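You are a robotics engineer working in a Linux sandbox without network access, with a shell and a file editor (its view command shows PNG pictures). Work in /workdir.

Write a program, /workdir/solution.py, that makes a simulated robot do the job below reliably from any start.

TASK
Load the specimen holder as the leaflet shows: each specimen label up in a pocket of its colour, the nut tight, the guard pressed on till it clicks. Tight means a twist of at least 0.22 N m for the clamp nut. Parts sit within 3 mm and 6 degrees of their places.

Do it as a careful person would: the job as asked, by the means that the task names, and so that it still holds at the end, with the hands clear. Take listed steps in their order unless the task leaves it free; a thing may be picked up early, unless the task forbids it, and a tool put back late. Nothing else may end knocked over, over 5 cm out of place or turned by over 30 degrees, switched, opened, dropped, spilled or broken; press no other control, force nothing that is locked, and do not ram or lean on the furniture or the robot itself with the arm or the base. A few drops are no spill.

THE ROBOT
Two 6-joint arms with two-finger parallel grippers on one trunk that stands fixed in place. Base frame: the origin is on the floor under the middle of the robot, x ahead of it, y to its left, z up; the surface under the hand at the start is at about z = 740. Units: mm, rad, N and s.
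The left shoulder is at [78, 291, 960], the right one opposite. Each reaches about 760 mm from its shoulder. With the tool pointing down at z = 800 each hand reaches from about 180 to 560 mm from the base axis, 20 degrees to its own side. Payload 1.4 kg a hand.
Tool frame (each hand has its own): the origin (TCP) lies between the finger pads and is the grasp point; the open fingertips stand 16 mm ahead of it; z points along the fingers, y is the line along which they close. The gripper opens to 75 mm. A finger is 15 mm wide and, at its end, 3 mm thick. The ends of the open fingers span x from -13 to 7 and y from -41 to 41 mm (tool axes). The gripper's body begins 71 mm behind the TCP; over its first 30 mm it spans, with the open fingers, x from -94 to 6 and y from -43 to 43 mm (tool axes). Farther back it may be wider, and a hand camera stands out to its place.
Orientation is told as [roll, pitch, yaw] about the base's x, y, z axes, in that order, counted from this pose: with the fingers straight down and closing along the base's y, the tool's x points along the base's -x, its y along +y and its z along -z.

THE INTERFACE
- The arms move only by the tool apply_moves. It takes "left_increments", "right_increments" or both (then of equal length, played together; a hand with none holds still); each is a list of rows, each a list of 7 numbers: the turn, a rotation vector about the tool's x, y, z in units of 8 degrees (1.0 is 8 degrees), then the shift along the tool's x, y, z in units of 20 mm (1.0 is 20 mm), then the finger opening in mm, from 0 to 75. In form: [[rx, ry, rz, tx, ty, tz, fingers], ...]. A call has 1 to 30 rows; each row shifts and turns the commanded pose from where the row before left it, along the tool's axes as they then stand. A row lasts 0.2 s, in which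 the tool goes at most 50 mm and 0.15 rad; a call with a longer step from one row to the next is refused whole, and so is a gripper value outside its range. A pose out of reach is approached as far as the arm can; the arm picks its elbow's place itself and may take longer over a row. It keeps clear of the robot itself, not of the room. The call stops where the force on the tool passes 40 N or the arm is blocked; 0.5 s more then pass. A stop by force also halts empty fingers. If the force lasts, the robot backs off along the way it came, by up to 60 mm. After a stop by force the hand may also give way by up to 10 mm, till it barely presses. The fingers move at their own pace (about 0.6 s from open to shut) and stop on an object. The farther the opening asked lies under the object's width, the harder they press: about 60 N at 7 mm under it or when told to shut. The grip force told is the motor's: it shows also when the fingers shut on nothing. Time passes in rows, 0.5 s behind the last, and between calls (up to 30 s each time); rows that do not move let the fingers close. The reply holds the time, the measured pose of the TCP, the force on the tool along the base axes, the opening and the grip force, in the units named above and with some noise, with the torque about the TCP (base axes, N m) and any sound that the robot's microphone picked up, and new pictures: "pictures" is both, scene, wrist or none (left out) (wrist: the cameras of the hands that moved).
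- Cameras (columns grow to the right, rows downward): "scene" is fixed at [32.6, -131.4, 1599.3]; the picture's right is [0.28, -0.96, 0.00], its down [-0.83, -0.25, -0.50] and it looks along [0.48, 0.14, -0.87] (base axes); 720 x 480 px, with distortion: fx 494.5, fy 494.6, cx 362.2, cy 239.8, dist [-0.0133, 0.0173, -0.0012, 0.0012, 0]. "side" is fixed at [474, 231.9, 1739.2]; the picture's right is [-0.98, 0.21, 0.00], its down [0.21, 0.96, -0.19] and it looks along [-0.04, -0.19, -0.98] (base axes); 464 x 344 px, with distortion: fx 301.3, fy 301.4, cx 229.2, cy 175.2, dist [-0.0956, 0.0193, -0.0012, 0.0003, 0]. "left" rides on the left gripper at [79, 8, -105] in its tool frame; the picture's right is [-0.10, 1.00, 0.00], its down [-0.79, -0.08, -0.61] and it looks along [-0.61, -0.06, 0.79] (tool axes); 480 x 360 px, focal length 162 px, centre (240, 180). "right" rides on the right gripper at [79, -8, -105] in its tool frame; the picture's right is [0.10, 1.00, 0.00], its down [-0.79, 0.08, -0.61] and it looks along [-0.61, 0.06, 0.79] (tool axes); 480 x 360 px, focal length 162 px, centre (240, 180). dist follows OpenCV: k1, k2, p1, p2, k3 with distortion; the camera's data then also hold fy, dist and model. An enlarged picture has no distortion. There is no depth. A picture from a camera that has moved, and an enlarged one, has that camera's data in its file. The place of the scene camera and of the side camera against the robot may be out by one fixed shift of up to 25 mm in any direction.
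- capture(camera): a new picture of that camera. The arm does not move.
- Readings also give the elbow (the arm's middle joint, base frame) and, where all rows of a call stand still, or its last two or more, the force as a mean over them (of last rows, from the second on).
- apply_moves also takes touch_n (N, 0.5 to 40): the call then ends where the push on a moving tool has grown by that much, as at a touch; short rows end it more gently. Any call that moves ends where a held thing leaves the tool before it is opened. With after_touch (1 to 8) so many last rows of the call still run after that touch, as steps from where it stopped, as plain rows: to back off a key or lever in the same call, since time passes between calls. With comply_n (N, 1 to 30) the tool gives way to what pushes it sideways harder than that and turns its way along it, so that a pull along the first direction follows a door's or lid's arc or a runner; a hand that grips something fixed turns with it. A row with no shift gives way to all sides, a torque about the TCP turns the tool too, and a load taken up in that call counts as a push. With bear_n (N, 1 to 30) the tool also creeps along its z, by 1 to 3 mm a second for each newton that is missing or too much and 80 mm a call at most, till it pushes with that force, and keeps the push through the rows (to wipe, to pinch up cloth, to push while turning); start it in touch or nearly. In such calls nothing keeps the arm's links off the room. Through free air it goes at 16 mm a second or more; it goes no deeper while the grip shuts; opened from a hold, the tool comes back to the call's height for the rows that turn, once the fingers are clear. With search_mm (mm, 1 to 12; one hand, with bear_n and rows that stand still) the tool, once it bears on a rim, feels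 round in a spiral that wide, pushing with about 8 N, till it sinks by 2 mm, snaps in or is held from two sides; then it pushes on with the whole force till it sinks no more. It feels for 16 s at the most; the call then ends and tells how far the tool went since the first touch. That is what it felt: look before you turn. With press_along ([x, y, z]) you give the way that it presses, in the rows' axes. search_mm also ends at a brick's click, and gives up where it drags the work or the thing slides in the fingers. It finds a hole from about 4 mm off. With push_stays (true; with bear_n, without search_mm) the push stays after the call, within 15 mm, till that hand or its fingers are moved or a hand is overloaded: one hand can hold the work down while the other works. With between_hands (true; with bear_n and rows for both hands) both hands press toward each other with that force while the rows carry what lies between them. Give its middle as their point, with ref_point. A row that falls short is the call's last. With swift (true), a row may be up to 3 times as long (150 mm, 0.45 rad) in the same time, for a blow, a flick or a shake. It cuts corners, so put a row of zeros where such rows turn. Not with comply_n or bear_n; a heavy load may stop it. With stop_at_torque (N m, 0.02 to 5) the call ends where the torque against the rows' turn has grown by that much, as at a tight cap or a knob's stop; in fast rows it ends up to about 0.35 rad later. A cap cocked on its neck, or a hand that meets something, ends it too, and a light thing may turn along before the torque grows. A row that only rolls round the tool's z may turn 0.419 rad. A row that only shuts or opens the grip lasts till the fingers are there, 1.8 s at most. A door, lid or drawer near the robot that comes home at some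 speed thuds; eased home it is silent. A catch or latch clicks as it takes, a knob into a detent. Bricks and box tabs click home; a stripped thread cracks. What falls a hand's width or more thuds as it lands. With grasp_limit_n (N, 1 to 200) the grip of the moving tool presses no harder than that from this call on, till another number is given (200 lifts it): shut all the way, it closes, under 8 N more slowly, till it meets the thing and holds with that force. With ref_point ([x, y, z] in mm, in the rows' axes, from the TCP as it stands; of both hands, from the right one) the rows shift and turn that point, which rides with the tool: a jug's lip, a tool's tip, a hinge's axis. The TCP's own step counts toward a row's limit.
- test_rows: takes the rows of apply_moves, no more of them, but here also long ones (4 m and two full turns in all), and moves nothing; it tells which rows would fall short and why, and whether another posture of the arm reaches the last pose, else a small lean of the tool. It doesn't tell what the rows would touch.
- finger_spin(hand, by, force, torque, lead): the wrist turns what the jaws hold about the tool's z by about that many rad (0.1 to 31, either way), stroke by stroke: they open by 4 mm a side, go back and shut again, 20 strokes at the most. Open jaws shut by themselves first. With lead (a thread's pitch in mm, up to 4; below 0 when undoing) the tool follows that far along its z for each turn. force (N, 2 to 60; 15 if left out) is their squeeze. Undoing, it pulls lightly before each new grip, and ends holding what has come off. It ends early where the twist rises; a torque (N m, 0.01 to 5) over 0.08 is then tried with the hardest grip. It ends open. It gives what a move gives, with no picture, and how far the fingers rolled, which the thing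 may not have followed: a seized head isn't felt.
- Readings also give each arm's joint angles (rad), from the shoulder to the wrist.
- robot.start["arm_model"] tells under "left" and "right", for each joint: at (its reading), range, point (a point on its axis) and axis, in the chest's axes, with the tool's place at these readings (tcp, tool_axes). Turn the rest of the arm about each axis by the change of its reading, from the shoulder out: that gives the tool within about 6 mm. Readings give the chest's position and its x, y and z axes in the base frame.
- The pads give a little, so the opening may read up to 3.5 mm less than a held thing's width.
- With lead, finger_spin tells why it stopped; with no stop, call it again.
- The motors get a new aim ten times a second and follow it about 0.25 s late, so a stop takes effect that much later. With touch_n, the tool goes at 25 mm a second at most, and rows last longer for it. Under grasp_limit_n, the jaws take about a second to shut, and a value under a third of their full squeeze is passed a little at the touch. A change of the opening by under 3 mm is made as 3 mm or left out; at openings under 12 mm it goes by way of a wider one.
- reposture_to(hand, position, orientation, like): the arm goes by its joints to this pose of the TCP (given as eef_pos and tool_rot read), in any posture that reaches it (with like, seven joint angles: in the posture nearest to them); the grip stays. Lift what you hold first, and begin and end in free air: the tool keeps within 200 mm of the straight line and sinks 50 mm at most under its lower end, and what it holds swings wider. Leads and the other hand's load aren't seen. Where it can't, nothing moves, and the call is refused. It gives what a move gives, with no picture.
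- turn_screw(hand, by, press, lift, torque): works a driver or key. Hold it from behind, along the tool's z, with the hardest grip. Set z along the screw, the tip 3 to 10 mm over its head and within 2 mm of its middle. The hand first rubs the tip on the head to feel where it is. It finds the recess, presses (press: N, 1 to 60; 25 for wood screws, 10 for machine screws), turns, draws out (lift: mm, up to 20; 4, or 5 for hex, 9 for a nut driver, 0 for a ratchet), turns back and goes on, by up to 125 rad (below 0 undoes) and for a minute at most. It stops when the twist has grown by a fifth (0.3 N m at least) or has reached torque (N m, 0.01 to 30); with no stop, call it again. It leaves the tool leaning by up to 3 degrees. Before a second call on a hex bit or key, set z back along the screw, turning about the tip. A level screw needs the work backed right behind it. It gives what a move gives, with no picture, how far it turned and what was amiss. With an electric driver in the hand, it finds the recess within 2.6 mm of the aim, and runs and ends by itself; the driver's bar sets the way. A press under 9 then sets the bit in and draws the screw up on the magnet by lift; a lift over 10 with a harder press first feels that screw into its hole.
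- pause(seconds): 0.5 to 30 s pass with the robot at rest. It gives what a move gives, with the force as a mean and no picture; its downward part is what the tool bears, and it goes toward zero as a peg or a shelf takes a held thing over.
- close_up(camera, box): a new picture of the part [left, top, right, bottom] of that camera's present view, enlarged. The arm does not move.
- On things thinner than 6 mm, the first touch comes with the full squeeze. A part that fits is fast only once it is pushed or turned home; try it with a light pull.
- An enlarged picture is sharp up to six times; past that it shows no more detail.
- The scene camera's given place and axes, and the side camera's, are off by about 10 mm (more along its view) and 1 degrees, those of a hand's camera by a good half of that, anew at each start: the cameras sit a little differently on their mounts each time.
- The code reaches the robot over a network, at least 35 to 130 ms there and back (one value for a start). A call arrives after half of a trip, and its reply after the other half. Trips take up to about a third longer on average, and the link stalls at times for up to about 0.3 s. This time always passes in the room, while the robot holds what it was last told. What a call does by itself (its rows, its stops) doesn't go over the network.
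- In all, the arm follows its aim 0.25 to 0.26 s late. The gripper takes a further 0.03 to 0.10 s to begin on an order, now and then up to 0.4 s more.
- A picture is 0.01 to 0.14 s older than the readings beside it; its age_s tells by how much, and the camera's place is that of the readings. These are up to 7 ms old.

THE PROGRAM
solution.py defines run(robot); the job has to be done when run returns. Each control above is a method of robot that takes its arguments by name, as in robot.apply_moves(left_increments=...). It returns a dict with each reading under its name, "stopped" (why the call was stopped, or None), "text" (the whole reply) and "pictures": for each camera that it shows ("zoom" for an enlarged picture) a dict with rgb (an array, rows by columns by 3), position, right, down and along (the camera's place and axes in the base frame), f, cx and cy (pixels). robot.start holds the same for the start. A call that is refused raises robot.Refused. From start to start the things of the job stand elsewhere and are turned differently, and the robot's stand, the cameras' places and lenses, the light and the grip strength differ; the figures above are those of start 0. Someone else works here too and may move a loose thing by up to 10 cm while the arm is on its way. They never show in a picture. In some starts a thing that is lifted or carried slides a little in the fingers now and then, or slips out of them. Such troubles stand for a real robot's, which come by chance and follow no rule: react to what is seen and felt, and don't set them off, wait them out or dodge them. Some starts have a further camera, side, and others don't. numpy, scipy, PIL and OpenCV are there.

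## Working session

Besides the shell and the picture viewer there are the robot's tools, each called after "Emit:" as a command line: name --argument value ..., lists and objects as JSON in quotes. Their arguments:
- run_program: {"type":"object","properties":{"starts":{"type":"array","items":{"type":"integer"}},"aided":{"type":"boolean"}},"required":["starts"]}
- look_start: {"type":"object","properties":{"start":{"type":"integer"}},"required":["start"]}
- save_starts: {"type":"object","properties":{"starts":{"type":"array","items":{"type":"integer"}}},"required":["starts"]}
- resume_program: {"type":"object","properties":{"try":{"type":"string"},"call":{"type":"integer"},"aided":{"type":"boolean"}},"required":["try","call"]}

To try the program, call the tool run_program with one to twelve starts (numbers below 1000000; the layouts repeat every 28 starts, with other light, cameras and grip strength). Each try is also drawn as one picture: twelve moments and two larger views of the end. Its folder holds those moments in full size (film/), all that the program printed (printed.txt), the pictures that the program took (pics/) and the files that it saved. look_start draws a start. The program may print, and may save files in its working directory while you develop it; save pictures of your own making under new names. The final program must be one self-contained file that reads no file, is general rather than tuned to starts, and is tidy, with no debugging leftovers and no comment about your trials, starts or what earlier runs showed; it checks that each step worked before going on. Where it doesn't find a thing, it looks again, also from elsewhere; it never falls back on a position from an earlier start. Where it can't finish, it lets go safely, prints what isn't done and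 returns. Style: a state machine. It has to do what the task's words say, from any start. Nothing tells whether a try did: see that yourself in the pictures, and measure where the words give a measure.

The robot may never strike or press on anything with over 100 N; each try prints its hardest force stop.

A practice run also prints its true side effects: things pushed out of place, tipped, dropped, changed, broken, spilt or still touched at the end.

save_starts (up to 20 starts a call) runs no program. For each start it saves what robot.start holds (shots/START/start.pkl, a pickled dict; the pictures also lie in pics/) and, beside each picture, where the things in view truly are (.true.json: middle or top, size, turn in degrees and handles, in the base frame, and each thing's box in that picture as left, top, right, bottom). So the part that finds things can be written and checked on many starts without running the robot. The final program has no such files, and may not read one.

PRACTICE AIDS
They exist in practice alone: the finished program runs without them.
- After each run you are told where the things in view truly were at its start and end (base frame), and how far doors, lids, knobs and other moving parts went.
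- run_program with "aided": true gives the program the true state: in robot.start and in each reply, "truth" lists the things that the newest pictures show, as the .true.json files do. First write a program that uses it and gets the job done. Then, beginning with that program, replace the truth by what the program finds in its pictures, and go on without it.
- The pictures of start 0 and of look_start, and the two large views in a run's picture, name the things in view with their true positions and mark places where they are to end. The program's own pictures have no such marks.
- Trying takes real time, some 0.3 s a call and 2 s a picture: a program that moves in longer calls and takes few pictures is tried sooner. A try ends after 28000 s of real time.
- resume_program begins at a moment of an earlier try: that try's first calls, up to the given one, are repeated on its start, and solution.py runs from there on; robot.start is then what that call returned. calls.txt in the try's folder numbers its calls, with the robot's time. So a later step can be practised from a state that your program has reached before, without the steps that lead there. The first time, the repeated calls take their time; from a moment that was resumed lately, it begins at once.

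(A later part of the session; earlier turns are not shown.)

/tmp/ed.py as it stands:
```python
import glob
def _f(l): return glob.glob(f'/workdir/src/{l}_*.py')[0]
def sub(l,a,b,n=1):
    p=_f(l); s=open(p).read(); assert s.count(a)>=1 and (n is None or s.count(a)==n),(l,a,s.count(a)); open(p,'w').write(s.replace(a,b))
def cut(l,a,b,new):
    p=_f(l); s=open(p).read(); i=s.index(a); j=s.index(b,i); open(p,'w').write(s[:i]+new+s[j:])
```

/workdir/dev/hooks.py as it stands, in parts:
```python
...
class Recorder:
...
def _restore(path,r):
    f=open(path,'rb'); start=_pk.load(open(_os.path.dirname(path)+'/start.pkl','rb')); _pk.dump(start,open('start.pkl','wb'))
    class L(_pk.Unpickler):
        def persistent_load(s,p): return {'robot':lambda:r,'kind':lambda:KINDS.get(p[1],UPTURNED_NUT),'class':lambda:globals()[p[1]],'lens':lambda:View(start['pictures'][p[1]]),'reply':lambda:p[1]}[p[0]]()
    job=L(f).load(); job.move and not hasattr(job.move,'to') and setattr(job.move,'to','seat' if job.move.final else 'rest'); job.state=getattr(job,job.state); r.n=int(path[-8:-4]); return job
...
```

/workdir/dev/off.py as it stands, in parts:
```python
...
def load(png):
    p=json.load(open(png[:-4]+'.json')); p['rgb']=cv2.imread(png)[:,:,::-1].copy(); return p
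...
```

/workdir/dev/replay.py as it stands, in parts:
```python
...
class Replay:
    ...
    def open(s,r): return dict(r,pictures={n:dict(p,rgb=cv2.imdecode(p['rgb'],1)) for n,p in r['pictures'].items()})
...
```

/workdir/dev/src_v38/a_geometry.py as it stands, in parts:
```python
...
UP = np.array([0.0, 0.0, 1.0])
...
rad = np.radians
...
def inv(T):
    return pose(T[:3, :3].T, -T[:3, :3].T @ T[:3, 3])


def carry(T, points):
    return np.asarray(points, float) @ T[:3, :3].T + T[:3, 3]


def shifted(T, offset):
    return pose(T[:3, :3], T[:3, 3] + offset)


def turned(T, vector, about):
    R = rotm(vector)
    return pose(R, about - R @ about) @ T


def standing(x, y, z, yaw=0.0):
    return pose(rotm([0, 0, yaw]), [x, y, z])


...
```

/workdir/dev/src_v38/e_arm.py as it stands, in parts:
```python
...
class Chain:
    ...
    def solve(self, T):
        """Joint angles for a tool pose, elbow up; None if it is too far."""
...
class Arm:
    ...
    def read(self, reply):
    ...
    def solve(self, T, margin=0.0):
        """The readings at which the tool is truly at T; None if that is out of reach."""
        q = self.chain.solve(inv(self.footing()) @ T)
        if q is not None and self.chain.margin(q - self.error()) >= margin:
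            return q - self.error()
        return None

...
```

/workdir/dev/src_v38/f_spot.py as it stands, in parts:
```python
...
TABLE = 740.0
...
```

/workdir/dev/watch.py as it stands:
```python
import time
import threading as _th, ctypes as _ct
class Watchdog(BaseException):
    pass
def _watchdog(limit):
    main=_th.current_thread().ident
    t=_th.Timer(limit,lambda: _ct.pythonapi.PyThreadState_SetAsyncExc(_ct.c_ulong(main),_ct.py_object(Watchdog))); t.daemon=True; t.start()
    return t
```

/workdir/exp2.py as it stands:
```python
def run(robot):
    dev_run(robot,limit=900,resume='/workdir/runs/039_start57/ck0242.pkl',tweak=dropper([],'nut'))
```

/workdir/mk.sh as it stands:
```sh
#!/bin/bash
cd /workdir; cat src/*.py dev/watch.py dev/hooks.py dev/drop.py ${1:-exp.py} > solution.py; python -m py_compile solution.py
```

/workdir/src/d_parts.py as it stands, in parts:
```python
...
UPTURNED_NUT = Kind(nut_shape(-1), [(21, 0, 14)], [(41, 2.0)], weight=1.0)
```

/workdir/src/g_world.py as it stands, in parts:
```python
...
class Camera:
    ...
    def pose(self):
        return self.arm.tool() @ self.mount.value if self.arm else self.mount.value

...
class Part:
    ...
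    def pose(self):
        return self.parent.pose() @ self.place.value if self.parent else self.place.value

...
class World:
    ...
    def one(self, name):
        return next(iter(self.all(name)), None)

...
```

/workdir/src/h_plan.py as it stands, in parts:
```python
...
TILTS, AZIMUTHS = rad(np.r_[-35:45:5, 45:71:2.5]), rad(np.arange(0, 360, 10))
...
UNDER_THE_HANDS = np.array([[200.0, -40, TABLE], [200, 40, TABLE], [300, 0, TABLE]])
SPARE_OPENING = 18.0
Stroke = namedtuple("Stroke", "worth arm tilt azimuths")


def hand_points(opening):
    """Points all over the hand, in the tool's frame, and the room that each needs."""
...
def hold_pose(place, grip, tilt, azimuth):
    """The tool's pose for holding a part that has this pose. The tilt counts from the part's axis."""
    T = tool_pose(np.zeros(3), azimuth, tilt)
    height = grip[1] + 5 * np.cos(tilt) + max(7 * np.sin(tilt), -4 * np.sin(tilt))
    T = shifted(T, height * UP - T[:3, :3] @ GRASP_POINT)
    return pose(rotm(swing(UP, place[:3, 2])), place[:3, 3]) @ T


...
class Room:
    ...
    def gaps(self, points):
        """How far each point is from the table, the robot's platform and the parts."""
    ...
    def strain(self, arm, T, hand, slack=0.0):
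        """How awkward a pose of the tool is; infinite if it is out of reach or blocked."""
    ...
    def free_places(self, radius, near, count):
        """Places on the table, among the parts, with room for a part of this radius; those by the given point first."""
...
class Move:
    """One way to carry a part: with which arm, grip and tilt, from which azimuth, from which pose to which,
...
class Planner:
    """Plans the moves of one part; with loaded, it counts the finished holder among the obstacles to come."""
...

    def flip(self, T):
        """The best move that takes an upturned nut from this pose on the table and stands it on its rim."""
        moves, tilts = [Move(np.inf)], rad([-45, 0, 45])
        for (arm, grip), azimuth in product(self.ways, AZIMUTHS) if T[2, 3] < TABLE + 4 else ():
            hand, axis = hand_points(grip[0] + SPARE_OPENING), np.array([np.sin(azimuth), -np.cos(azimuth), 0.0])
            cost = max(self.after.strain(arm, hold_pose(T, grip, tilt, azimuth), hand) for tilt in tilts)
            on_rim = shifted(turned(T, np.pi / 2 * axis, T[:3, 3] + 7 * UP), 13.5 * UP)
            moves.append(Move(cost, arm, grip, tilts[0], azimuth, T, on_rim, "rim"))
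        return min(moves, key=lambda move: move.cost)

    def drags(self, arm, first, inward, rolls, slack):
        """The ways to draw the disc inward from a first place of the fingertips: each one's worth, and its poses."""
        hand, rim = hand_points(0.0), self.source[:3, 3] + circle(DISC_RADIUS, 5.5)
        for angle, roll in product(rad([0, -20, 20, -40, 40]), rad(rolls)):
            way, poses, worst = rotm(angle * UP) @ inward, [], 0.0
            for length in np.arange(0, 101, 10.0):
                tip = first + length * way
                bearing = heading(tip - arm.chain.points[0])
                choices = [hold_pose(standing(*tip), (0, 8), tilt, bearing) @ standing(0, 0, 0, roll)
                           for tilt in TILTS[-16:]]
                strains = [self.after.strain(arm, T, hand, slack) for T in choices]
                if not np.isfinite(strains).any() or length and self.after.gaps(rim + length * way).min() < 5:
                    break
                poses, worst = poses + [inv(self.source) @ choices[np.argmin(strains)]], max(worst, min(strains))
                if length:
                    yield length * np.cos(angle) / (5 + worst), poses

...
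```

```bash
cd /workdir && cat src/i_hands.py src/j_job.py
```

```text
# ----------------------------------------------------------------------------
# What the hands do
# ----------------------------------------------------------------------------

class Hands:
    def __init__(self, world):
        self.world = world

    def held_by(self, arm):
        return next((part for part in self.world.parts if part.parent is arm), None)

    def travel(self, arm, goal):
        arm.follow(Room(self.world).way(arm, within_reach(arm, goal), self.held_by(arm)))

    def step(self, arm, goal, pace=10.0):
        arm.follow(line(arm, arm.tool(), within_reach(arm, goal, 0.02), pace))

    def lift(self, arm, height):
        self.step(arm, shifted(arm.tool(), height * UP))

    def park(self, arm):
        home = tool_pose(arm.chain.points[0] * [1, 1, 0] + [190, 0, 1000], 0.0, 0.0)
        if norm(arm.tool()[:3, 3] - home[:3, 3]) > 40:
            self.travel(arm, home)

    def make_way_for(self, arm):
        for other in self.world.arms.values():
            if other is not arm:
                self.park(other)

    def middle(self):
        places = [part.pose()[:3, 3] for part in self.world.known()]
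        return np.mean(places, 0) if places else np.array([450.0, 0.0, TABLE])

    def scan_from_above(self, enlarged=False):
        """Searches the pictures of the fixed cameras, with both arms out of the way."""
        self.make_way_for(None)
        for camera in self.world.cameras.values():
            if camera.arm is None:
                self.world.search(self.world.look(camera))
                for offset in ([-60, -170, 0], [60, 170, 0]) if enlarged else ():
                    self.world.search(self.world.look(camera, self.middle() + offset + circle(260, 0)))

    def scan_with(self, arm, reach=300.0, pan=0.0, tilt=0.0):
        """Searches the table with a hand's camera, held high."""
        self.make_way_for(arm)
        foot, camera = arm.chain.points[0] * [1, 1, 0], self.world.cameras[arm.hand]
        bearing = heading(self.middle() - foot)
        self.travel(arm, tool_pose(foot + [reach * np.cos(bearing), reach * np.sin(bearing), 940], bearing + pan, tilt))
        view = self.world.look(camera)
        if not camera.calibrated and not self.held_by(arm):
            camera.calibrated = self.world.calibrate(arm)
        self.world.search(self.world.masked(view))

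    def scan_near(self, arm):
        """Searches round about where the hand is."""
        self.travel(arm, pose(arm.tool()[:3, :3], [*arm.tool()[:2, 3], TABLE + 130]))
        self.world.search(self.world.look(self.world.cameras[arm.hand]))

    def observe(self, arm, parts, margin=12.0, others=()):
        """Takes a picture, enlarged on these parts, and returns which of them and of the others it shows.
        The first part tells where its whole stack is; the others lie under it."""
        if arm.stretched():
            arm.read(self.world.robot.pause(seconds=1.0))
        view = self.world.look(self.world.cameras[arm.hand], np.vstack([part.hull(margin) for part in parts]))
        seen = [part for part in parts if self.world.measure(view, part, part.bottom if part is parts[0] else part)]
        found = parts[0] in seen
        return seen + [part for part in others if self.world.measure(view, part, None if found else part.bottom)]

    def check_grip(self, arm, width):
        if not width - 5 < arm.opening < width + 3:
            raise Trouble(f"the {arm.hand} fingers stand at {arm.opening:.0f} mm, not at {width:.0f}")

    def approach(self, arm, part, place, over):
        """Brings the tool down to a pose by a part, given as a function; it aims from so many mm over that pose."""
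        self.make_way_for(arm)
        for go, lift, margin in ((self.travel, over + 40, 35.0), (self.step, over, 12.0)):
            go(arm, shifted(place(), lift * UP))
            if not self.observe(arm, [part], margin):
                self.world.lose(part)
                raise Trouble(f"the {part.name} is not where it was")
        self.descend(arm, part, place(), over)

    def descend(self, arm, part, goal, over):
        arm.settle(within_reach(arm, shifted(goal, over * UP), 0.02), GRASP_POINT, across=3.0, upward=6.0, turn=0.05)
        self.step(arm, goal, 6.0)
        if arm.settle(within_reach(arm, goal, 0.02), GRASP_POINT, across=1.5, upward=2.0, turn=0.035)[2] < -6:
            raise Trouble(f"the hand cannot get down to the {part.name}")

    def reach_for(self, part, move):
        """Brings the open fingers round a part."""
        width, tips = move.grip
        move.arm.jaws = width + SPARE_OPENING
        self.approach(move.arm, part, lambda: hold_pose(part.pose(), move.grip, move.tilt, move.azimuth),
                      min(high for _, _, high in part.kind.solids if high > tips) - tips + 8)

    def drag(self, arm, part, poses):
        """Sets the nearly closed fingers into a pocket and draws the disc through these poses."""
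        arm.jaws = 1.0
        self.approach(arm, part, lambda: part.pose() @ poses[0], 14.0)
        arm.press(7.0)
        poses = [arm.tool()] + [within_reach(arm, part.pose() @ T, 0.0) for T in poses[1:]]
        arm.push_along([q for A, B in zip(poses, poses[1:]) for q in line(arm, A, B, 5.0)], 7.0)
        self.world.lose(part, (arm.tool() - poses[0])[:3, 3])
        arm.press(0)
        self.lift(arm, 30.0)

    def grasp(self, arm, part, grip):
        def squeezed(T):
            middle = carry(T, [0, 0, grip[1] + 8])
            return shifted(turned(T, swing(T[:3, 2], unit(T[:3, 2] * [1, 0, 1])), middle), [0, -middle[1], 0])

        before = arm.tool()
        arm.grip(0)
        self.check_grip(arm, grip[0])
        if part.parent is None:
            self.world.cleared.append(part.hull())
        moved = 0.7 * np.abs(twist(inv(part.pose()) @ arm.tool() @ inv(before) @ part.pose()))
        self.world.attach(part, arm, np.hypot([0.012, 0.012, 0.03, 0.6, 0.6, 0.6], moved), squeezed)
        part.grip, arm.load = grip, part.kind.weight

    def best_turn(self, part, target):
        """The turn about its own axis with which the held part is best put at the target."""
        room, hand = Room(self.world), hand_points(part.grip[0] + 10)
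        turns = [standing(0, 0, 0, yaw) for yaw in ([0.0, np.pi] if part.kind.period else AZIMUTHS)]
        for slack in (0.0, 4.0):
            strains = [room.strain(part.parent, target @ turn @ inv(part.place.value), hand, slack) for turn in turns]
            if np.isfinite(strains).any():
                return turns[np.argmin(strains)]
        raise Trouble(f"the {part.name} cannot be put there as it is held")

    def bring(self, part, target, heights, marks):
        """Brings the held part over a target, which is given as a function, and aims it by the marks that lie there.
        Tells whether the part itself was seen in the fingers."""
        arm, seen = part.parent, []

        def goal(lift):
            return shifted(target(), lift * UP) @ inv(part.place.value)

        for go, lift in zip((self.travel, self.step), heights):
            go(arm, goal(lift))
            self.check_grip(arm, part.grip[0])
            wanted = marks[:1] + [part] * (part not in seen)
            seen += self.observe(arm, wanted, others=marks[1:]) if wanted else []
            if marks and not set(marks) & set(seen):
                self.world.lose(marks[-1])
                raise Trouble(f"the {marks[0].name} is not where it was")
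        arm.settle(within_reach(arm, goal(heights[-1]), 0.02), part.place.value[:3, 3], upward=2.5)
        return part in seen

    def bear_down(self, part, target, force=0.0, via=()):
        """Leads the held part to the target and adds a push. Returns where the part stays, from the target."""
        arm, path = part.parent, []
        poses = [arm.tool()] + [within_reach(arm, T @ inv(part.place.value), 0.0) for T in (*via, target)]
        for A, B in zip(poses, poses[1:]):
            path += line(arm, A, B, 3.0)
        aims, _ = arm.aims_for(path)
        push = arm.give(path[-1], -force * UP)
        arm.send(aims + [aims[-1] + share * push for share in ((0.35, 0.7, 1, 1, 1) if force else (1, 1))])
        self.check_grip(arm, part.grip[0])
        return (part.pose() - target)[:3, 3]

    def feel_in(self, part, mouth, play, taps):
        """Taps the held part down, each time at the likeliest place left, until it sinks below the mouth."""
        places = box(*[np.arange(-5, 5.1, 0.5)] * 2, [0.0])
        catches = np.exp(-(norm(places[:, None] - places, axis=2) / play) ** 2 / 2)
        chance, via, drift = (1 + (norm(places, axis=1) / 2.5) ** 2) ** -3, [], np.zeros(3)
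        for _ in range(taps):
            place = places[np.argmax(catches @ chance)]
            above = shifted(mouth, place - drift + 4 * UP)
            stays = self.bear_down(part, shifted(above, -12 * UP), via=via + [above])
            if stays[2] < 4.5:
                return
            tried = (part.pose() - mouth)[:3, 3] * [1, 1, 0]
            chance *= 1 - 0.9 * np.exp(-(norm(places - tried, axis=1) / (1.2 * play)) ** 4)
            via, drift = [shifted(mouth, tried + 4 * UP)], np.clip(drift + 0.4 * (tried - place), -3, 3)
        raise Trouble(f"the {part.name} does not go in")

    def open_fingers(self, arm, width):
        arm.load = 0.0
        arm.press(0)
        arm.grip(width + 14)
        arm.resync()

    def let_go(self, part, base, place=None):
        """Opens the fingers. The part comes to rest on the base at that place, or on the table right below."""
        arm = part.parent
        sigmas = [0.012, 0.012, 0.02, 1.0, 1.0, 1.0] if base else [0.002, 0.002, 0.02, 1.2, 1.2, 0.4]
        self.world.attach(part, base, sigmas, lambda T: standing(*(place or (T[0, 3], T[1, 3], TABLE)), yaw_of(T)))
        self.open_fingers(arm, part.grip[0])

    def withdraw(self, arm, part):
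        self.lift(arm, part.kind.height - part.grip[1] + 20)


# ----------------------------------------------------------------------------
# The job, as a state machine: each state is a method that returns the next one
# ----------------------------------------------------------------------------

SCREWING_GRIP, PITCH, NUT_SEAT = (41, 4.0), 1.25, 46.0
TWIST = 0.4     # N m over what the wrist reads while the nut runs free; 0.22 is asked


class Seat:
    """Where a part belongs on its base. It comes in from hover mm above that place and begins to mate
    entry mm above it, if it is no more than play mm aside."""

    def __init__(self, name, base, place, hover, entry, play):
        self.name, self.base, self.place, self.hover, self.entry, self.play = name, base, place, hover, entry, play
        self.part = None


def leaflet():
    return [Seat("disc", "plate", (0, 0, 16.5), 35, 9.5, 1.2),
            *[Seat(colour, "disc", (*centre, 3), 40, 9, 1.6) for colour, centre in POCKETS],
            Seat("pressure plate", "disc", (0, 0, 27), 55, 15, 0.8),
            Seat("nut", "disc", (0, 0, 53), 35, 15, 0.8),
            Seat("guard", "disc", (0, 0, 60), 28, 8, 0.8)]


class Job:
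    def __init__(self, robot):
        self.world = World(robot)
        self.hands, self.seats = Hands(self.world), leaflet()
        self.seat, self.part, self.move, self.arm = None, None, None, None
        self.troubles, self.searches, self.detours, self.tidied = 0, 0, 0, False
        self.stroke, self.turns, self.twists, self.tight = None, 0.0, [0.15], False
        self.state = self.survey

    def run(self):
        """Steps through the states. Whatever goes wrong in one, the hand is made safe and the job looked over."""
        for _ in range(1500):
            try:
                self.state = self.state()
            except Exception as trouble:
                print("Trouble:", trouble)
                self.troubles += 1
                self.state = self.recover if self.troubles < 12 else self.abandon if self.troubles < 14 else None
            if self.state is None:
                break
        left = [seat.name for seat in self.seats if seat.part is None] + ([] if self.tight else ["tightening the nut"])
        print("Not done: " + ", ".join(left) if left else "The holder is loaded.")

    def target(self, seat):
        base = self.world.one(seat.base)
        return base.pose() @ standing(*seat.place, base.pin_yaw)

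    def marks(self):
        """The parts by which to aim: the topmost wide ones of the holder, down to the plate."""
        stack = [seat.part for seat in self.seats[::-1] if seat.part and seat.name not in TINT]
        return stack + [self.world.one("plate")]

    def survey(self):
        for arm in self.world.arms.values():
            arm.resync()
        self.hands.scan_from_above()
        for arm in self.world.arms.values():
            self.hands.scan_with(arm)
        return self.search

    def search(self):
        """Looks from one place after another, for as long as a part is missing."""
        hands, arms = self.hands, list(self.world.arms.values())
        looks = [lambda: self.arm and hands.scan_near(self.arm), hands.scan_from_above]
        for how in ((380, 0.0, 0.3), (300, 0.5, 0.0), (300, -0.5, 0.0), (500, 0.0, 0.6), (200, 0.0, -0.2)):
            looks += [lambda arm=arm, how=how: hands.scan_with(arm, *how) for arm in arms]
        looks.insert(4, lambda: hands.scan_from_above(enlarged=True))
        if self.searches == len(looks) or not self.world.missing():
            self.searches = 0
            return self.take_stock
        self.searches += 1
        looks[self.searches - 1]()
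        return self.search

    def take_stock(self):
        """A seated part that was lost from sight stays ticked off only if it has been found on its seat again."""
        for seat in self.seats:
            part, base = seat.part, self.world.one(seat.base)
            if part and part.parent is None:
                if base and part.sightings and norm((self.target(seat) - part.pose())[:3, 3] * [1, 1, 0.5]) < 9:
                    self.world.attach(part, base, SLID)
                else:
                    seat.part, self.turns = None, 0.0
        return self.choose

    def open_seats(self):
        """The empty seats of the leaflet's next step."""
        seats = [seat for seat in self.seats if seat.part is None]
        return [seat for seat in seats if seat.name == seats[0].name]

    def choose(self):
        """Picks the leaflet's next step, and the part for it."""
        seats = self.open_seats()
        if not seats:
            return self.finish
        if self.part and self.part.held:
            return self.place if self.troubles % 3 and self.world.one("plate") else self.put_back
        if seats[0].name == "guard" and not self.tight:
            return self.reach_nut
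        parts = [part for part in self.world.all(seats[0].name) if part not in [seat.part for seat in self.seats]]
        if not parts or not self.world.one("plate"):
            print("Cannot find:", ", ".join(self.world.missing()))
            return self.finish
        self.part = parts[0]
        return self.plan if self.tidied else self.tidy

    def tidy(self):
        """Fetches a part from behind the plate, if the holder would later bar the way to it."""
        small = [part for part in self.world.known() if part.name not in ("plate", "disc")]
        for part in small if self.detours + self.troubles < 5 else ():
            planner = Planner(self.world, part, loaded=True)
            if planner.hemmed_in():
                self.part, self.move = part, planner.relay(planner.picking, Move(np.inf))
                if self.move.arm:
                    return self.pick
        self.tidied, self.detours, self.troubles = True, 0, 0
        return self.choose

    def plan(self):
        seats, planner = self.open_seats(), Planner(self.world, self.part)
        if self.part.name == "disc" and planner.picking(planner.source) > 14 and self.detours < 3:
            arm, poses = planner.drag()
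            if poses:
                self.arm, self.move = arm, poses
                return self.drag
        self.move = planner.plan([self.target(seat) for seat in seats], 6 + 4 * self.detours)
        if self.move.arm is None:
            print(f"The {self.part.name} is out of reach.")
            return self.finish
        self.seat = min(seats, key=lambda seat: norm((self.target(seat) - self.move.target)[:3, 3]))
        return self.pick

    def drag(self):
        self.hands.drag(self.arm, self.part, self.move)
        self.detours += 1
        return self.search

    def pick(self):
        self.arm, kind = self.move.arm, self.part.kind
        self.part.failed_moves.append(self.move)
        self.hands.reach_for(self.part, self.move)
        if self.part.kind is not kind:
            raise Trouble(f"the {self.part.name} lies the other way up")
        self.hands.grasp(self.arm, self.part, self.move.grip)
        self.part.failed_moves.pop()
        return self.place

    def place(self):
        return {"seat": self.insert, "rest": self.set_down, "rim": self.turn_over}[self.move.to]

    def turn_over(self):
        """Stands the upturned nut on its rim, and takes it anew from the side that belongs up."""
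        nut, arm, move = self.part, self.arm, self.move
        self.hands.bring(nut, lambda: move.target, (25, 6), [])
        self.hands.bear_down(nut, move.target, 1.0)
        self.world.attach(nut, None, 0.3 * NUDGE, lambda T: turned(T, np.pi * T[:3, 0], carry(T, 7 * UP)))
        nut.kind, move.to = KINDS["nut"], "rest"
        self.hands.open_fingers(arm, nut.grip[0])
        goal = hold_pose(nut.pose(), nut.kind.grips[0], -move.tilt, move.azimuth)
        self.hands.travel(arm, shifted(goal, 35 * UP))
        self.hands.descend(arm, nut, goal, 35.0)
        self.hands.grasp(arm, nut, nut.kind.grips[0])
        return self.put_back

    def set_down(self):
        """Puts the part on a free place, from where it can be taken in a better way."""
        target = self.move.target @ self.hands.best_turn(self.part, self.move.target)
        self.hands.bring(self.part, lambda: target, (35, 8), [])
        self.hands.bear_down(self.part, target, 2.0)
        self.hands.let_go(self.part, None)
        self.hands.withdraw(self.arm, self.part)
        self.detours += 1
        return self.choose if self.troubles < 8 and self.detours < 7 else self.finish

    def put_back(self):
        """Chooses a free place for the held part."""
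        room, part = Room(self.world), self.part
        places = room.free_places(part.kind.radius, part.pose()[:3, 3], 8) + [self.move.source[:3, 3]]
        hand, turns = hand_points(part.grip[0] + 10), [standing(0, 0, 0, yaw) for yaw in AZIMUTHS]
        self.move.target = min((pose(position=place) @ turn for place in places for turn in turns),
                               key=lambda T: room.strain(self.arm, T @ inv(part.place.value), hand, 2.0))
        self.move.to = "rest"
        return self.set_down

    def insert(self):
        """Finds the seat by sight and by feel. A part that cannot be made out in the fingers gets a second look."""
        hands, part, seat = self.hands, self.part, self.seat
        turn = hands.best_turn(part, self.target(seat))
        if not hands.bring(part, lambda: self.target(seat) @ turn, (seat.hover, seat.entry + 4), self.marks()):
            self.world.belief.loosen(part.place, NUDGE)
            if not self.troubles:
                raise Trouble(f"the {part.name} is not held as it should be")
        self.arm.sounds.clear()
        mouth = shifted(self.target(seat), seat.entry * UP) @ turn
        hands.feel_in(part, mouth, seat.play, taps=min(6 + 4 * self.troubles, 16))
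        return self.press_guard if part.name == "guard" else self.push_home

    def push_home(self):
        part, target = self.part, self.target(self.seat)
        if self.hands.bear_down(part, shifted(part.pose(), (target - part.pose())[2, 3] * UP), 4.0)[2] > 3.0:
            raise Trouble(f"the {part.name} does not go home")
        return self.release

    def press_guard(self):
        """Presses harder and harder, until the guard clicks."""
        for force in (10, 16, 21, 26, 31):
            self.arm.press(force)
            if self.arm.sounds:
                return self.release
            self.hands.check_grip(self.arm, self.part.grip[0])
        raise Trouble("the guard does not click")

    def release(self):
        self.hands.let_go(self.part, self.world.one(self.seat.base), self.seat.place)
        self.hands.withdraw(self.arm, self.part)
        return self.check

    def check(self):
        part, seat = self.part, self.seat
        if part not in self.hands.observe(self.arm, [self.marks()[0], part]):
            self.world.lose(part)
            raise Trouble(f"the {part.name} is not in its place")
        if norm(part.place.value[:3, 3] - seat.place) > 3.0 or lean_of(part.place.value) > rad(5):
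            raise Trouble(f"the {part.name} does not sit right")
        seat.part, self.detours, self.troubles = part, 0, 0
        return self.choose

    def reach_nut(self):
        """Chooses the arm and the stroke with which to screw the nut down, and takes the open fingers there."""
        self.part = nut = self.world.one("nut")
        room = Room(self.world)
        strokes = [room.stroke(arm, nut.pose(), SCREWING_GRIP) for arm in self.world.arms.values()]
        self.stroke = max(strokes, key=lambda stroke: stroke.worth)
        if not len(self.stroke.azimuths):
            raise Trouble("the nut cannot be turned where it is")
        self.arm = self.stroke.arm
        self.hands.reach_for(nut, Move(0.0, self.arm, SCREWING_GRIP, self.stroke.tilt, self.stroke.azimuths[0]))
        return self.turn_nut

    def turn_nut(self):
        """Turns the nut through one stroke. Near its seat it goes a little at a time and reads the twist."""
        nut, arm, azimuths = self.part, self.arm, self.stroke.azimuths
        arm.grip(0)
        self.hands.check_grip(arm, SCREWING_GRIP[0])
        start, centre = arm.tool(), nut.pose()[:3, 3]
        path = joints_for(arm, [turned(start, (azimuth - azimuths[0]) * UP, centre) for azimuth in azimuths])
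        near = nut.place.value[2, 3] - PITCH * np.ptp(azimuths) / (2 * np.pi) < NUT_SEAT + 1.0
        for piece in np.array_split(path, len(path) // 2 if near else 1):
            stopped = arm.push_along(piece, 2.0, stop_at_torque=2 * TWIST)
            if stopped and "torque" not in stopped:
                raise Trouble(f"the {arm.hand} arm was stopped: {stopped}")
            twist = arm.reply[arm.hand + "_wrist_torque"][2]
            self.hands.check_grip(arm, SCREWING_GRIP[0])
            resists = bool(stopped) or twist > np.median(self.twists) + TWIST
            if resists:
                break
            self.twists.append(twist)
        turns = ((heading(start[:3, 1]) - heading(arm.tool()[:3, 1]) + 0.5) % (2 * np.pi) - 0.5) / (2 * np.pi)
        self.turns += max(turns, 0.05)
        height = max(nut.place.value[2, 3] - PITCH * turns, NUT_SEAT)
        sigmas = [0.005, 0.005, 0.02, 0.2, 0.2, 0.8]
        self.world.attach(nut, nut.parent, sigmas, lambda T: standing(*T[:2, 3], height, yaw_of(T)))
        self.hands.open_fingers(arm, SCREWING_GRIP[0])
        return self.check_nut if resists else self.swing_back

    def swing_back(self):
        nut, arm, stroke = self.part, self.arm, self.stroke
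        if self.turns > 14:
            print("The nut does not get tight.")
            return self.finish
        poses = [hold_pose(nut.pose(), SCREWING_GRIP, stroke.tilt, x) for x in stroke.azimuths[-2::-1]]
        arm.follow(joints_for(arm, poses))
        if not self.hands.observe(arm, [self.marks()[1], nut], 5.0):
            raise Trouble("the nut is not where it was")
        goal = hold_pose(nut.pose(), SCREWING_GRIP, stroke.tilt, stroke.azimuths[0])
        if norm(arm.settle(within_reach(arm, goal, 0.0), GRASP_POINT, across=1.5, upward=2.0, turn=0.035)) > 4.5:
            raise Trouble("the fingers do not come round the nut")
        return self.turn_nut

    def check_nut(self):
        nut = self.part
        self.hands.withdraw(self.arm, nut)
        seen = nut in self.hands.observe(self.arm, [self.marks()[1], nut])
        if not seen or nut.place.value[2, 3] > NUT_SEAT + min(1.2 + 0.6 * self.troubles, 3.0):
            raise Trouble("the nut resists, but it is not down on the pressure plate")
        self.tight, self.troubles = True, 0
        return self.choose

    def recover(self):
        """Takes the push off the hand, finds out whether it still holds its part, and lifts it clear."""
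        arm = self.arm
        if arm:
            part = self.hands.held_by(arm)
            if part and arm.opening < part.grip[0] - 5:
                self.world.lose(part)
                part, arm.load = None, 0.0
            arm.resync()
            if not part and arm.jaws == 0:
                arm.grip(self.part.kind.grips[0][0] + SPARE_OPENING)
            self.hands.lift(arm, float(np.clip(TABLE + 130 - arm.tool()[2, 3], 5, 30)))
        return self.search if self.troubles < 8 else self.finish

    def finish(self):
        if self.part and self.part.held:
            return self.put_back
        self.hands.make_way_for(None)
        return None

    def abandon(self):
        """The last resort: lowers what the hand holds until it rests on something, and lets go."""
        arm = self.arm
        if arm and self.hands.held_by(arm):
            arm.resync()
            down = within_reach(arm, shifted(arm.tool(), (TABLE - self.part.pose()[2, 3]) * UP), 0.0)
            arm.push_along(line(arm, arm.tool(), down, 4.0), 0.0, touch_n=8.0)
            self.hands.let_go(self.part, None)
            self.hands.withdraw(arm, self.part)
        return None


def run(robot):
    Job(robot).run()
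```

```bash
cd /workdir && cat > /tmp/n3.py <<'EOF'
exec(open('/tmp/n1.py').read().split('def case')[0])
log=pickle.load(open('/workdir/runs/037_start57/rec.pkl','rb'))
class Fake:
    Refused=Exception; start=dict(log[0][2],pictures={}); n=0
for run_,ck in (('039_start57',242),('037_start100',0),('037_start19',0),('036_start13',0)):
    if not ck: ck=max(int(f[-8:-4]) for f in glob.glob(f'/workdir/runs/{run_}/ck*') if int(f[-8:-4])<170)
    job=_restore(f'/workdir/runs/{run_}/ck{ck:04d}.pkl',Recorder(Fake())); w=job.world; p=w.one('nut'); p.kind=UPTURNED_NUT
    P=Planner(w,p); room=P.after
    for place in [p.pose()[:3,3]]+room.free_places(21,np.array([400.,0,0]),3):
      T=standing(*place)
      print(run_,place.round())
      for arm in P.arms:
        for tilt in (-55,-45,-40,-35,-30,-20,45,50,55,60,70):
            hand=hand_points(59); why=[]
            for az in AZIMUTHS:
                G=hold_pose(T,(41,2.0),rad(tilt),az)
                q=arm.solve(G,0.03)
                if q is None: why.append('.'); continue
                pts=carry(G,hand[0]); gaps=room.gaps(pts)
                s=room.strain(arm,G,hand)
                why.append('g' if (gaps<0.2*hand[1]).any() else 'p' if np.isinf(s) else str(min(int(s/5),9)))
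            if set(why)!={'.'}: print('  ',arm.hand[0],'%4d'%tilt,''.join(why))
    break
hand=hand_points(59)
for tilt in (-55,-45,-40,-35,45,55,60):
    G=hold_pose(standing(400,0,TABLE),(41,2.0),rad(tilt),0.0); pts=carry(G,hand[0]); d=pts[:,2]-TABLE-0.2*hand[1]; i=d.argmin(); print(tilt,d.min().round(1),hand[0][i])
EOF
python /tmp/n3.py; grep -n "def hand_pieces" -A22 src/*.py; grep -n "def tool_pose" -A8 src/*.py
```

```text
039_start57 [324. 461. 740.]
   l  -55 .........gggggggg.........gggggggg..
   l  -45 .......gggggggggg.........gggggggggg
   l  -40 gg....gggg111pppg.........gggggggggg
   l  -35 gggggggggg0000ppp.........2ggggggggg
   l  -30 ggggggggg00000ppp.........1ggggggggg
   l  -20 gggggggg000000001.........10gggggggg
   l   45 22110000012gg.................110112
   l   50 ppp1100011gg...................111pp
   l   55 pppp444444gg...................44ppp
   l   60 gg...gggggg.....................gggg
   l   70 .......gggg.....................gggg
039_start57 [385. 130. 740.]
   l  -55 .....gggggg.........gggggg..........
   l  -45 ....ggggggg.........gggggggg........
   l  -40 ...52111111.........21123689........
   l  -35 ..842100001.........100135799.......
   l  -30 .9632000001.........10013569999.....
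   l  -20 97531000001..........001246799999999
   l   45 0000012.................110000000000
   l   50 0000112.................211100000000
   l   55 333444...................44433333333
   l   60 gggggg...................ggggggggggg
   l   70 ggggg.....................ggggg.....
   r  -55 ................gg............g.....
   r  -45 ................gg...........ggg....
   r  -40 ................11...........999....
   r  -35 ................001..........999....
   r  -30 ................00...........999....
   r  -20 ................00...........999....
   r   45 00000114899999....................10
   r   50 00000114999999....................11
   r   55 33333447999999....................44
   r   60 gggggggggggggg....................gg
   r   70 ggggggggggggg.....................gg
039_start57 [340. 175. 740.]
   l  -55 ....gggggggg........gggggggg........
   l  -45 ..gggggggggg........gggggggggg......
   l  -40 421111111111........ppp111112467....
   l  -35 200000000001........pp00000012233443
   l  -30 000000000001........pp00000001111111
   l  -20 00000000000..........000000000000000
   l   45 0100001..................11000000001
   l   50 1111111..................11110001111
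   l   55 444444....................4443344444
   l   60 gggggg....................gggggg....
   l   70 .gggg......................gggg.....
   r  -55 .................gg...........gg....
   r  -45 .................gg...........gg....
   r  -40 .................pp...........77....
   r  -35 .................pp...........33....
   r  -30 .................pp...........21....
   r  -20 .................00...........11....
   r   45 11000000013456.....................1
   r   50 11100000013567.....................1
   r   55 44433333346899.....................4
   r   60 gggggggggggggg.....................g
   r   70 gggggggggggggg.....................g
039_start57 [400. 190. 740.]
   l  -55 ......gggggg.........ggggggg........
   l  -45 ....gggggggg.........gggggggg.......
   l  -40 ....11111111.........211112479......
   l  -35 ...100000001.........1000013589.....
   l  -30 .42100000001.........100001246788...
   l  -20 431000000001..........00001234554555
   l   45 00000001.................21100000000
   l   50 00001111.................54443000000
   l   55 3333444...................ggg3333333
   l   60 ggggggg...................gggggggggg
   l   70 ..gggg.....................ggggg....
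   r  -45 ..................g.................
   r  -40 ..................2.................
   r  -35 ..................1.................
   r  -30 ..................1.................
   r   45 000000002589........................
   r   50 100000002699........................
   r   55 4333333459999.......................
   r   60 ggggggggggggg......................g
   r   70 ggggggggggggg......................g
-55 -23.1 [-94. -43. -71.]
-45 -4.0 [-85. -48. -58.]
-40 1.8 [ -4.  -29.5  16. ]
-35 1.8 [ -4.  -29.5  16. ]
45 1.8 [  7.  -29.5  16. ]
55 1.0 [ 104.9  -22.  -125.4]
60 -14.0 [ 104.9  -22.  -125.4]
src/g_world.py:16:def hand_pieces(opening):
src/g_world.py-17-    """The gripper and its camera as convex pieces, in the tool's frame."""
src/g_world.py-18-    g = opening / 2
src/g_world.py-19-    sections = [box((back, front), (g, g + thick), (z,))
src/g_world.py-20-                for z, back, front, thick in ((16, -4, 7, 3), (-6, -24, 7, 9), (-40, -56, 6, 28), (-58, -78, 6, 36))]
src/g_world.py-21-    fingers = [np.vstack(pair) * [1, way, 1] for pair in zip(sections, sections[1:]) for way in (-1, 1)]
src/g_world.py-22-    camera = carry(pose(rotm([0, -0.66, 0]), [79, 0, -105]), box((-8, 8), (-22, 22), (-32, 0)))
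src/g_world.py-23-    return fingers + [box((-85, 0), (-48, 48), (-71, -58)), box((-94, 6), (-43, 43), (-101, -71)),
src/g_world.py-24-                      box((-80, -8), (-36, 36), (-190, -101)), camera]
src/g_world.py-25-
src/g_world.py-26-
src/g_world.py-27-def link_pieces(arm):
src/g_world.py-28-    joints = carry(arm.footing(), arm.chain.frames(arm.q + arm.error())[2])
src/g_world.py-29-    corners = 38 * box(*[(-1, 1)] * 3)
src/g_world.py-30-    return [np.vstack([a + corners, b + corners]) for a, b in zip(joints[:4], joints[1:5])]
src/g_world.py-31-
src/g_world.py-32-
src/g_world.py-33-class Camera:
src/g_world.py-34-    def __init__(self, name, start, belief, arm=None):
src/g_world.py-35-        self.name, self.arm, self.lens = name, arm, View(start["pictures"][name])
src/g_world.py-36-        if arm:
src/g_world.py-37-            self.mount = belief.add(inv(arm.told) @ self.lens.told, [0.012] * 3 + [5.0] * 3)
src/g_world.py-38-        else:
src/e_arm.py:273:def tool_pose(position, bearing, tilt, roll=0.0):
src/e_arm.py-274-    """The tool pointing down, then tilted toward the bearing and rolled about its own axis."""
src/e_arm.py-275-    return pose(rotm([0, 0, bearing]) @ rotm([0, -tilt, 0]) @ POINTING_DOWN @ rotm([0, 0, roll]), position)
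src/e_arm.py-276-
src/e_arm.py-277-
```

```bash
cd /workdir && cat > /tmp/e1.py <<'EOF'
exec(open('/tmp/ed.py').read())
cut('h','    def flip(self, T):','    def drags(self','''    def flip(self, T):
        """The best move that takes an upturned nut from this pose on the table and stands it on its rim."""
        moves, (first, second) = [Move(np.inf)], FLIP_TILTS
        for (arm, grip), azimuth in product(self.ways, AZIMUTHS) if T[2, 3] < TABLE + 4 else ():
            hand, axis = hand_points(grip[0] + SPARE_OPENING), np.array([np.sin(azimuth), -np.cos(azimuth), 0.0])
            on_rim = shifted(turned(T, np.pi / 2 * axis, T[:3, 3] + 7 * UP), 13.5 * UP)
            poses = [hold_pose(T, grip, tilt, azimuth) for tilt in (first, 0.0, second, second - np.pi / 2)]
            cost = max(self.after.strain(arm, hold, hand) for hold in poses + [on_rim @ inv(T) @ poses[0]])
            moves.append(Move(cost, arm, grip, first, azimuth, T, on_rim, "rim"))
        return min(moves, key=lambda move: move.cost)

''')
sub('h','SPARE_OPENING = 18.0\n','SPARE_OPENING = 18.0\nFLIP_TILTS = rad([-35, 52.5])   # of the two grips, a quarter turn each, with which a nut is turned over\n')
sub('j','-move.tilt, move.azimuth)','FLIP_TILTS[1], move.azimuth)')
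EOF
python /tmp/e1.py && python /tmp/n2.py
```

```text
039_start57 [324.1 461.4 740. ] None seat inf [0. 0.] False 2.9s
039_start57 [368.8 390.3 740.1] None seat inf [0. 0.] False 3.3s
037_start100 [452.7   8.8 740. ] None seat inf [0. 0.] False 5.3s
037_start19 [235.3 258.2 740. ] None seat inf [0. 0.] False 4.7s
036_start13 [362.9 129.7 740. ] None seat inf [0. 0.] False 5.2s
```

```bash
cd /workdir && head -12 /tmp/n1.py; ./mk.sh exp2.py; python /tmp/n2.py
```

```text
import sys,os,pickle
os.makedirs('/tmp/f1',exist_ok=True); os.chdir('/tmp/f1')
exec(compile(open('/workdir/solution.py').read(),'solution.py','exec'))
import glob
def case(run_,ck,ns,off=0):
    log=pickle.load(open(f'/workdir/runs/{run_}/rec.pkl','rb'))
    def reply(n):
        c=dict(log[n][2]); c['pictures']={k:dict(p,rgb=cv2.imdecode(p['rgb'],1)) for k,p in c['pictures'].items()}; return c
    class Fake:
        Refused=Exception; start=reply(0); n=0
        def close_up(s,**k): return reply(s.n-off)
    r=Recorder(Fake()); job=_restore(f'/workdir/runs/{run_}/ck{ck:04d}.pkl',r); w=job.world; p=w.one('nut'); k0=ck+1
039_start57 [324.1 461.4 740. ] left rest 14.3 [10. 10.] [400. 295. 740.] 5.1s
039_start57 [368.8 390.3 740.1] left rest 14.7 [20. 10.] [385. 220. 740.] 5.6s
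037_start100 [452.7   8.8 740. ] left rest 16.5 [ 15. 320.] [430.  55. 740.] 7.8s
037_start19 [235.3 258.2 740. ] left rest 14.8 [-10. 290.] [325. 145. 740.] 7.1s
036_start13 [362.9 129.7 740. ] left rim 9.7 [-35.  40.] [368.2 134.2 760.5] 6.4s
```

```bash
cd /workdir && cat dev/drop.py | head -40; cat dev/watch.py | head -60
```

```text
# development only: deliberate drops to practise the recovery
def dropper(drops,until):
    def tweak(job):
        old=Hands.bring
        def bring(self,part,target,heights,marks):
            if drops and drops[0][0]==part.name and marks:
                _,r,az=drops.pop(0); arm=part.parent; c=self.world.one('plate').pose()[:3,3]
                a=heading(arm.chain.points[0]-c)+rad(az); off=r*np.array([np.cos(a),np.sin(a),0])
                self.travel(arm,shifted(target(),off+heights[0]*UP)@inv(part.place.value))
                print('DROP',part.name,r,az,part.pose()[:3,3]); arm.grip(part.grip[0]+8); arm.grip(0)
                raise Trouble('dropped on purpose')
            return old(self,part,target,heights,marks)
        Hands.bring=bring
        oc=Job.check
        def check(self):
            nxt=oc(self)
            return None if self.part.name==until and not drops else nxt
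        check.__name__='check'; Job.check=check
    return tweak
import time
import threading as _th, ctypes as _ct
class Watchdog(BaseException):
    pass
def _watchdog(limit):
    main=_th.current_thread().ident
    t=_th.Timer(limit,lambda: _ct.pythonapi.PyThreadState_SetAsyncExc(_ct.c_ulong(main),_ct.py_object(Watchdog))); t.daemon=True; t.start()
    return t
```

Emit:
resume_program --try "039_start57" --call 242

```text
start 57: the program ran to its end; ended at 670 s after 75 calls; force stops 0; side effects: none; picture: runs/040_start57/film.png
truly, at the start (base frame, mm): loading plate middle [460.0, 435.0, 753.0], turned -91.0 degrees; holder disc middle [471.0, 747.0, 774.0], turned 125.0 degrees; black specimen middle [413.0, 226.0, 752.0], turned 28.0 degrees; green specimen middle [596.0, 399.0, 752.0], turned 168.0 degrees; red specimen middle [540.0, 286.0, 752.0], turned 108.0 degrees; black specimen middle [266.0, 380.0, 752.0], turned -161.0 degrees; green specimen middle [398.0, 98.0, 752.0], turned -92.0 degrees; red specimen middle [268.0, 259.0, 752.0], turned 60.0 degrees; pressure plate middle [268.0, 573.0, 749.0], turned 59.0 degrees; clamp nut middle [340.0, 132.0, 747.0], turned 93.0 degrees; thread guard middle [510.0, 563.0, 750.0], turned -37.0 degrees; red plug middle [260.0, 47.0, 747.0], turned 90.0 degrees; black plug middle [364.0, 27.0, 747.0], turned 90.0 degrees; yellow plug middle [312.0, -73.0, 747.0], turned 90.0 degrees; blue plug middle [416.0, -3.0, 747.0], turned 90.0 degrees; rectifier middle [575.0, -35.0, 791.0], turned -90.0 degrees
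truly, at the end (base frame, mm): loading plate middle [460.0, 435.0, 753.0], turned -91.0 degrees; holder disc middle [460.0, 435.0, 791.0], turned 89.0 degrees; green specimen middle [418.0, 461.0, 772.0], turned -151.0 degrees; black specimen middle [459.0, 385.0, 772.0], turned 139.0 degrees; green specimen middle [503.0, 410.0, 772.0], turned -72.0 degrees; red specimen middle [417.0, 411.0, 772.0], turned 140.0 degrees; pressure plate middle [461.0, 435.0, 793.0], turned 28.0 degrees; clamp nut middle [460.0, 435.0, 817.0], turned -112.0 degrees; thread guard middle [510.0, 563.0, 750.0], turned -37.0 degrees; leaflet middle [751.0, 511.0, 873.0], turned -92.0 degrees; yellow plug middle [312.0, -73.0, 747.0], turned 90.0 degrees; ammeter middle [550.0, -420.0, 804.0], turned -90.0 degrees; hull cell middle [555.0, -240.0, 811.0], turned -90.0 degrees; blue plug middle [416.0, -3.0, 747.0], turned 90.0 degrees; black plug middle [364.0, 27.0, 747.0], turned 90.0 degrees; red plug middle [260.0, 47.0, 747.0], turned 90.0 degrees
Trouble: the nut lies the other way up
Not done: guard, tightening the nut
calls 317 t 670 cpu 18
```

```bash
cd /workdir && cat runs/040_start57/log.txt | cut -c1-170 | head -120; ls runs/040_start57 | head -60
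```

```text
PICK nut [324.1 461.4] left grip (41, 2.5) tilt 10 az 10 cost 0.5 final True t 511
  [244] nut(up): sup 0.96 n 82 chi 1 moved [-0.2  1.1  0.3]
  [246] nut(up): sup 0.83 n 83 chi 1 moved [-0.6 -0.1  0.1]
  [246] settle [ 1.5 -0.9  0.4] 0.2deg
  [247] settle [ 1.3 -0.6  0.8] 0.2deg
Trouble: the nut lies the other way up
== recover [247] t 521
== search [249] t 524
PICK nut [323.6 461.8] left grip (41, 2.0) tilt -15 az 90 cost 15.0 final False t 524
  [251] nut(up): sup 0.83 n 66 chi 2 moved [-1.1 -1.9 -0.2]
  [253] nut(up): sup 0.93 n 74 chi 2 moved [-0.3 -0.6  0.8]
  [253] settle [-0.5 -0.1 -1.3] 0.4deg
  [254] settle [0.7 0.3 0.3] 0.1deg
== set_down [255] t 541
  [257] nut(held)(up): sup 0.92 n 60 chi 2 moved [0.3 0.2 1. ]
  [258] settle [0.3 0.4 1.5] 0.2deg
  [259] pressed (2.0,): off [1.1 0.1 1.5] lean 0.3 F [-1.7  0.3  5.2]
PICK nut [401.1 295.1] left grip (41, 2.0) tilt -35 az 310 cost 7.7 final False t 557
  [265] nut(up): sup 0.94 n 51 chi 1 moved [-0.3  1.   1.1]
  [267] nut(up): sup 0.97 n 60 chi 2 moved [0.5 0.  1.4]
  [268] settle [-3.2  0.1 -3.7] 0.7deg -> [-2.5  0.8 -2.7] 0.7deg in 1
  [273] settle [ 2.8 -0.6  4.2] 0.6deg -> [ 0.8 -0.7  0.5] 0.3deg in 4
== turn_over [274] t 583
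  [276] nut(held)(up): sup 1.00 n 53 chi 1 moved [-0.6  0.8 -0.4]
  [281] settle [-0.1  1.7 -0.6] 0.5deg -> [-0.6  0.  -1.5] 0.8deg in 4
  [282] pressed (1.0,): off [ 0.6  0.6 -0. ] lean 0.3 F [-2.9 -0.9  3.1]
  [286] settle [-0.4 -1.  -0.7] 0.9deg
  [289] settle [-0.3 -0.7  2.9] 0.3deg -> [ 0.5 -0.5  1.2] 0.2deg in 2
== put_back [290] t 618
== set_down [290] t 618
  [292] nut(held): sup 0.79 n 76 chi 14 moved [-2.4  0.6 -2.4]
  [295] settle [-1.2 -0.9 -1.1] 0.4deg -> [ 1.  -0.  -1.1] 0.1deg in 2
  [296] pressed (2.0,): off [0.6 0.1 0.9] lean 0.4 F [-0.4 -0.7  4.9]
PICK nut [460.6 235.1] left grip (41, 2.5) tilt 15 az 320 cost 0.8 final True t 639
  [302] nut: sup 0.94 n 83 chi 1 moved [2.2 0.3 0.5]
  [304] nut: sup 0.92 n 84 chi 0 moved [0.1 0.  0.3]
  [304] settle [ 0.  -1.   0.3] 0.3deg
  [305] settle [ 0.3 -0.4  0.4] 0.3deg
  [308] pressure plate: sup 0.97 n 93 chi 1 moved [-0.2 -0.4 -0.9]
  [308] nut(held): sup 1.00 n 71 chi 0 moved [-0.2 -0.1 -0.4]
  [308] disc: sup 0.95 n 76 chi 0 moved [ 0.1 -0.1 -0.2]
  [308] plate: sup 1.00 n 83 chi 1 moved [ 0.1  0.  -0.2]
  [310] pressure plate: sup 0.90 n 81 chi 0 moved [0.5 0.1 0.4]
  [310] disc: sup 0.93 n 72 chi 0 moved [-0.  -0.1  0.1]
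  [310] plate: sup 1.00 n 73 chi 0 moved [ 0.1  0.  -0. ]
  [310] settle [0.3 0.5 0.7] 0.2deg
  [311] pressed (): off [-0.5  0.5  0. ] lean 0.2 F [0.1 0.7 1.1]
  [312] pressed (4.0,): off [-0.5  0.   0.3] lean 0.1 F [1.4 0.9 7.8]
  [317] pressure plate: sup 0.96 n 69 chi 5 moved [0.1 0.8 0.2]
  [317] nut: sup 0.97 n 77 chi 1 moved [-0.4  0.4  0.8]
  seated nut [-0.3  0.4  0.5] 0.0
Not done: guard, tightening the nut
calls.txt
ck0242.pkl
ck0249.pkl
ck0255.pkl
ck0263.pkl
ck0274.pkl
ck0300.pkl
ck0306.pkl
film
film.png
log.txt
o244.jpg
o246.jpg
o251.jpg
o253.jpg
o257.jpg
o265.jpg
o267.jpg
o276.jpg
o292.jpg
o302.jpg
o304.jpg
o308.jpg
o310.jpg
o317.jpg
pics
printed.txt
rec.pkl
solution.py
start.pkl
```

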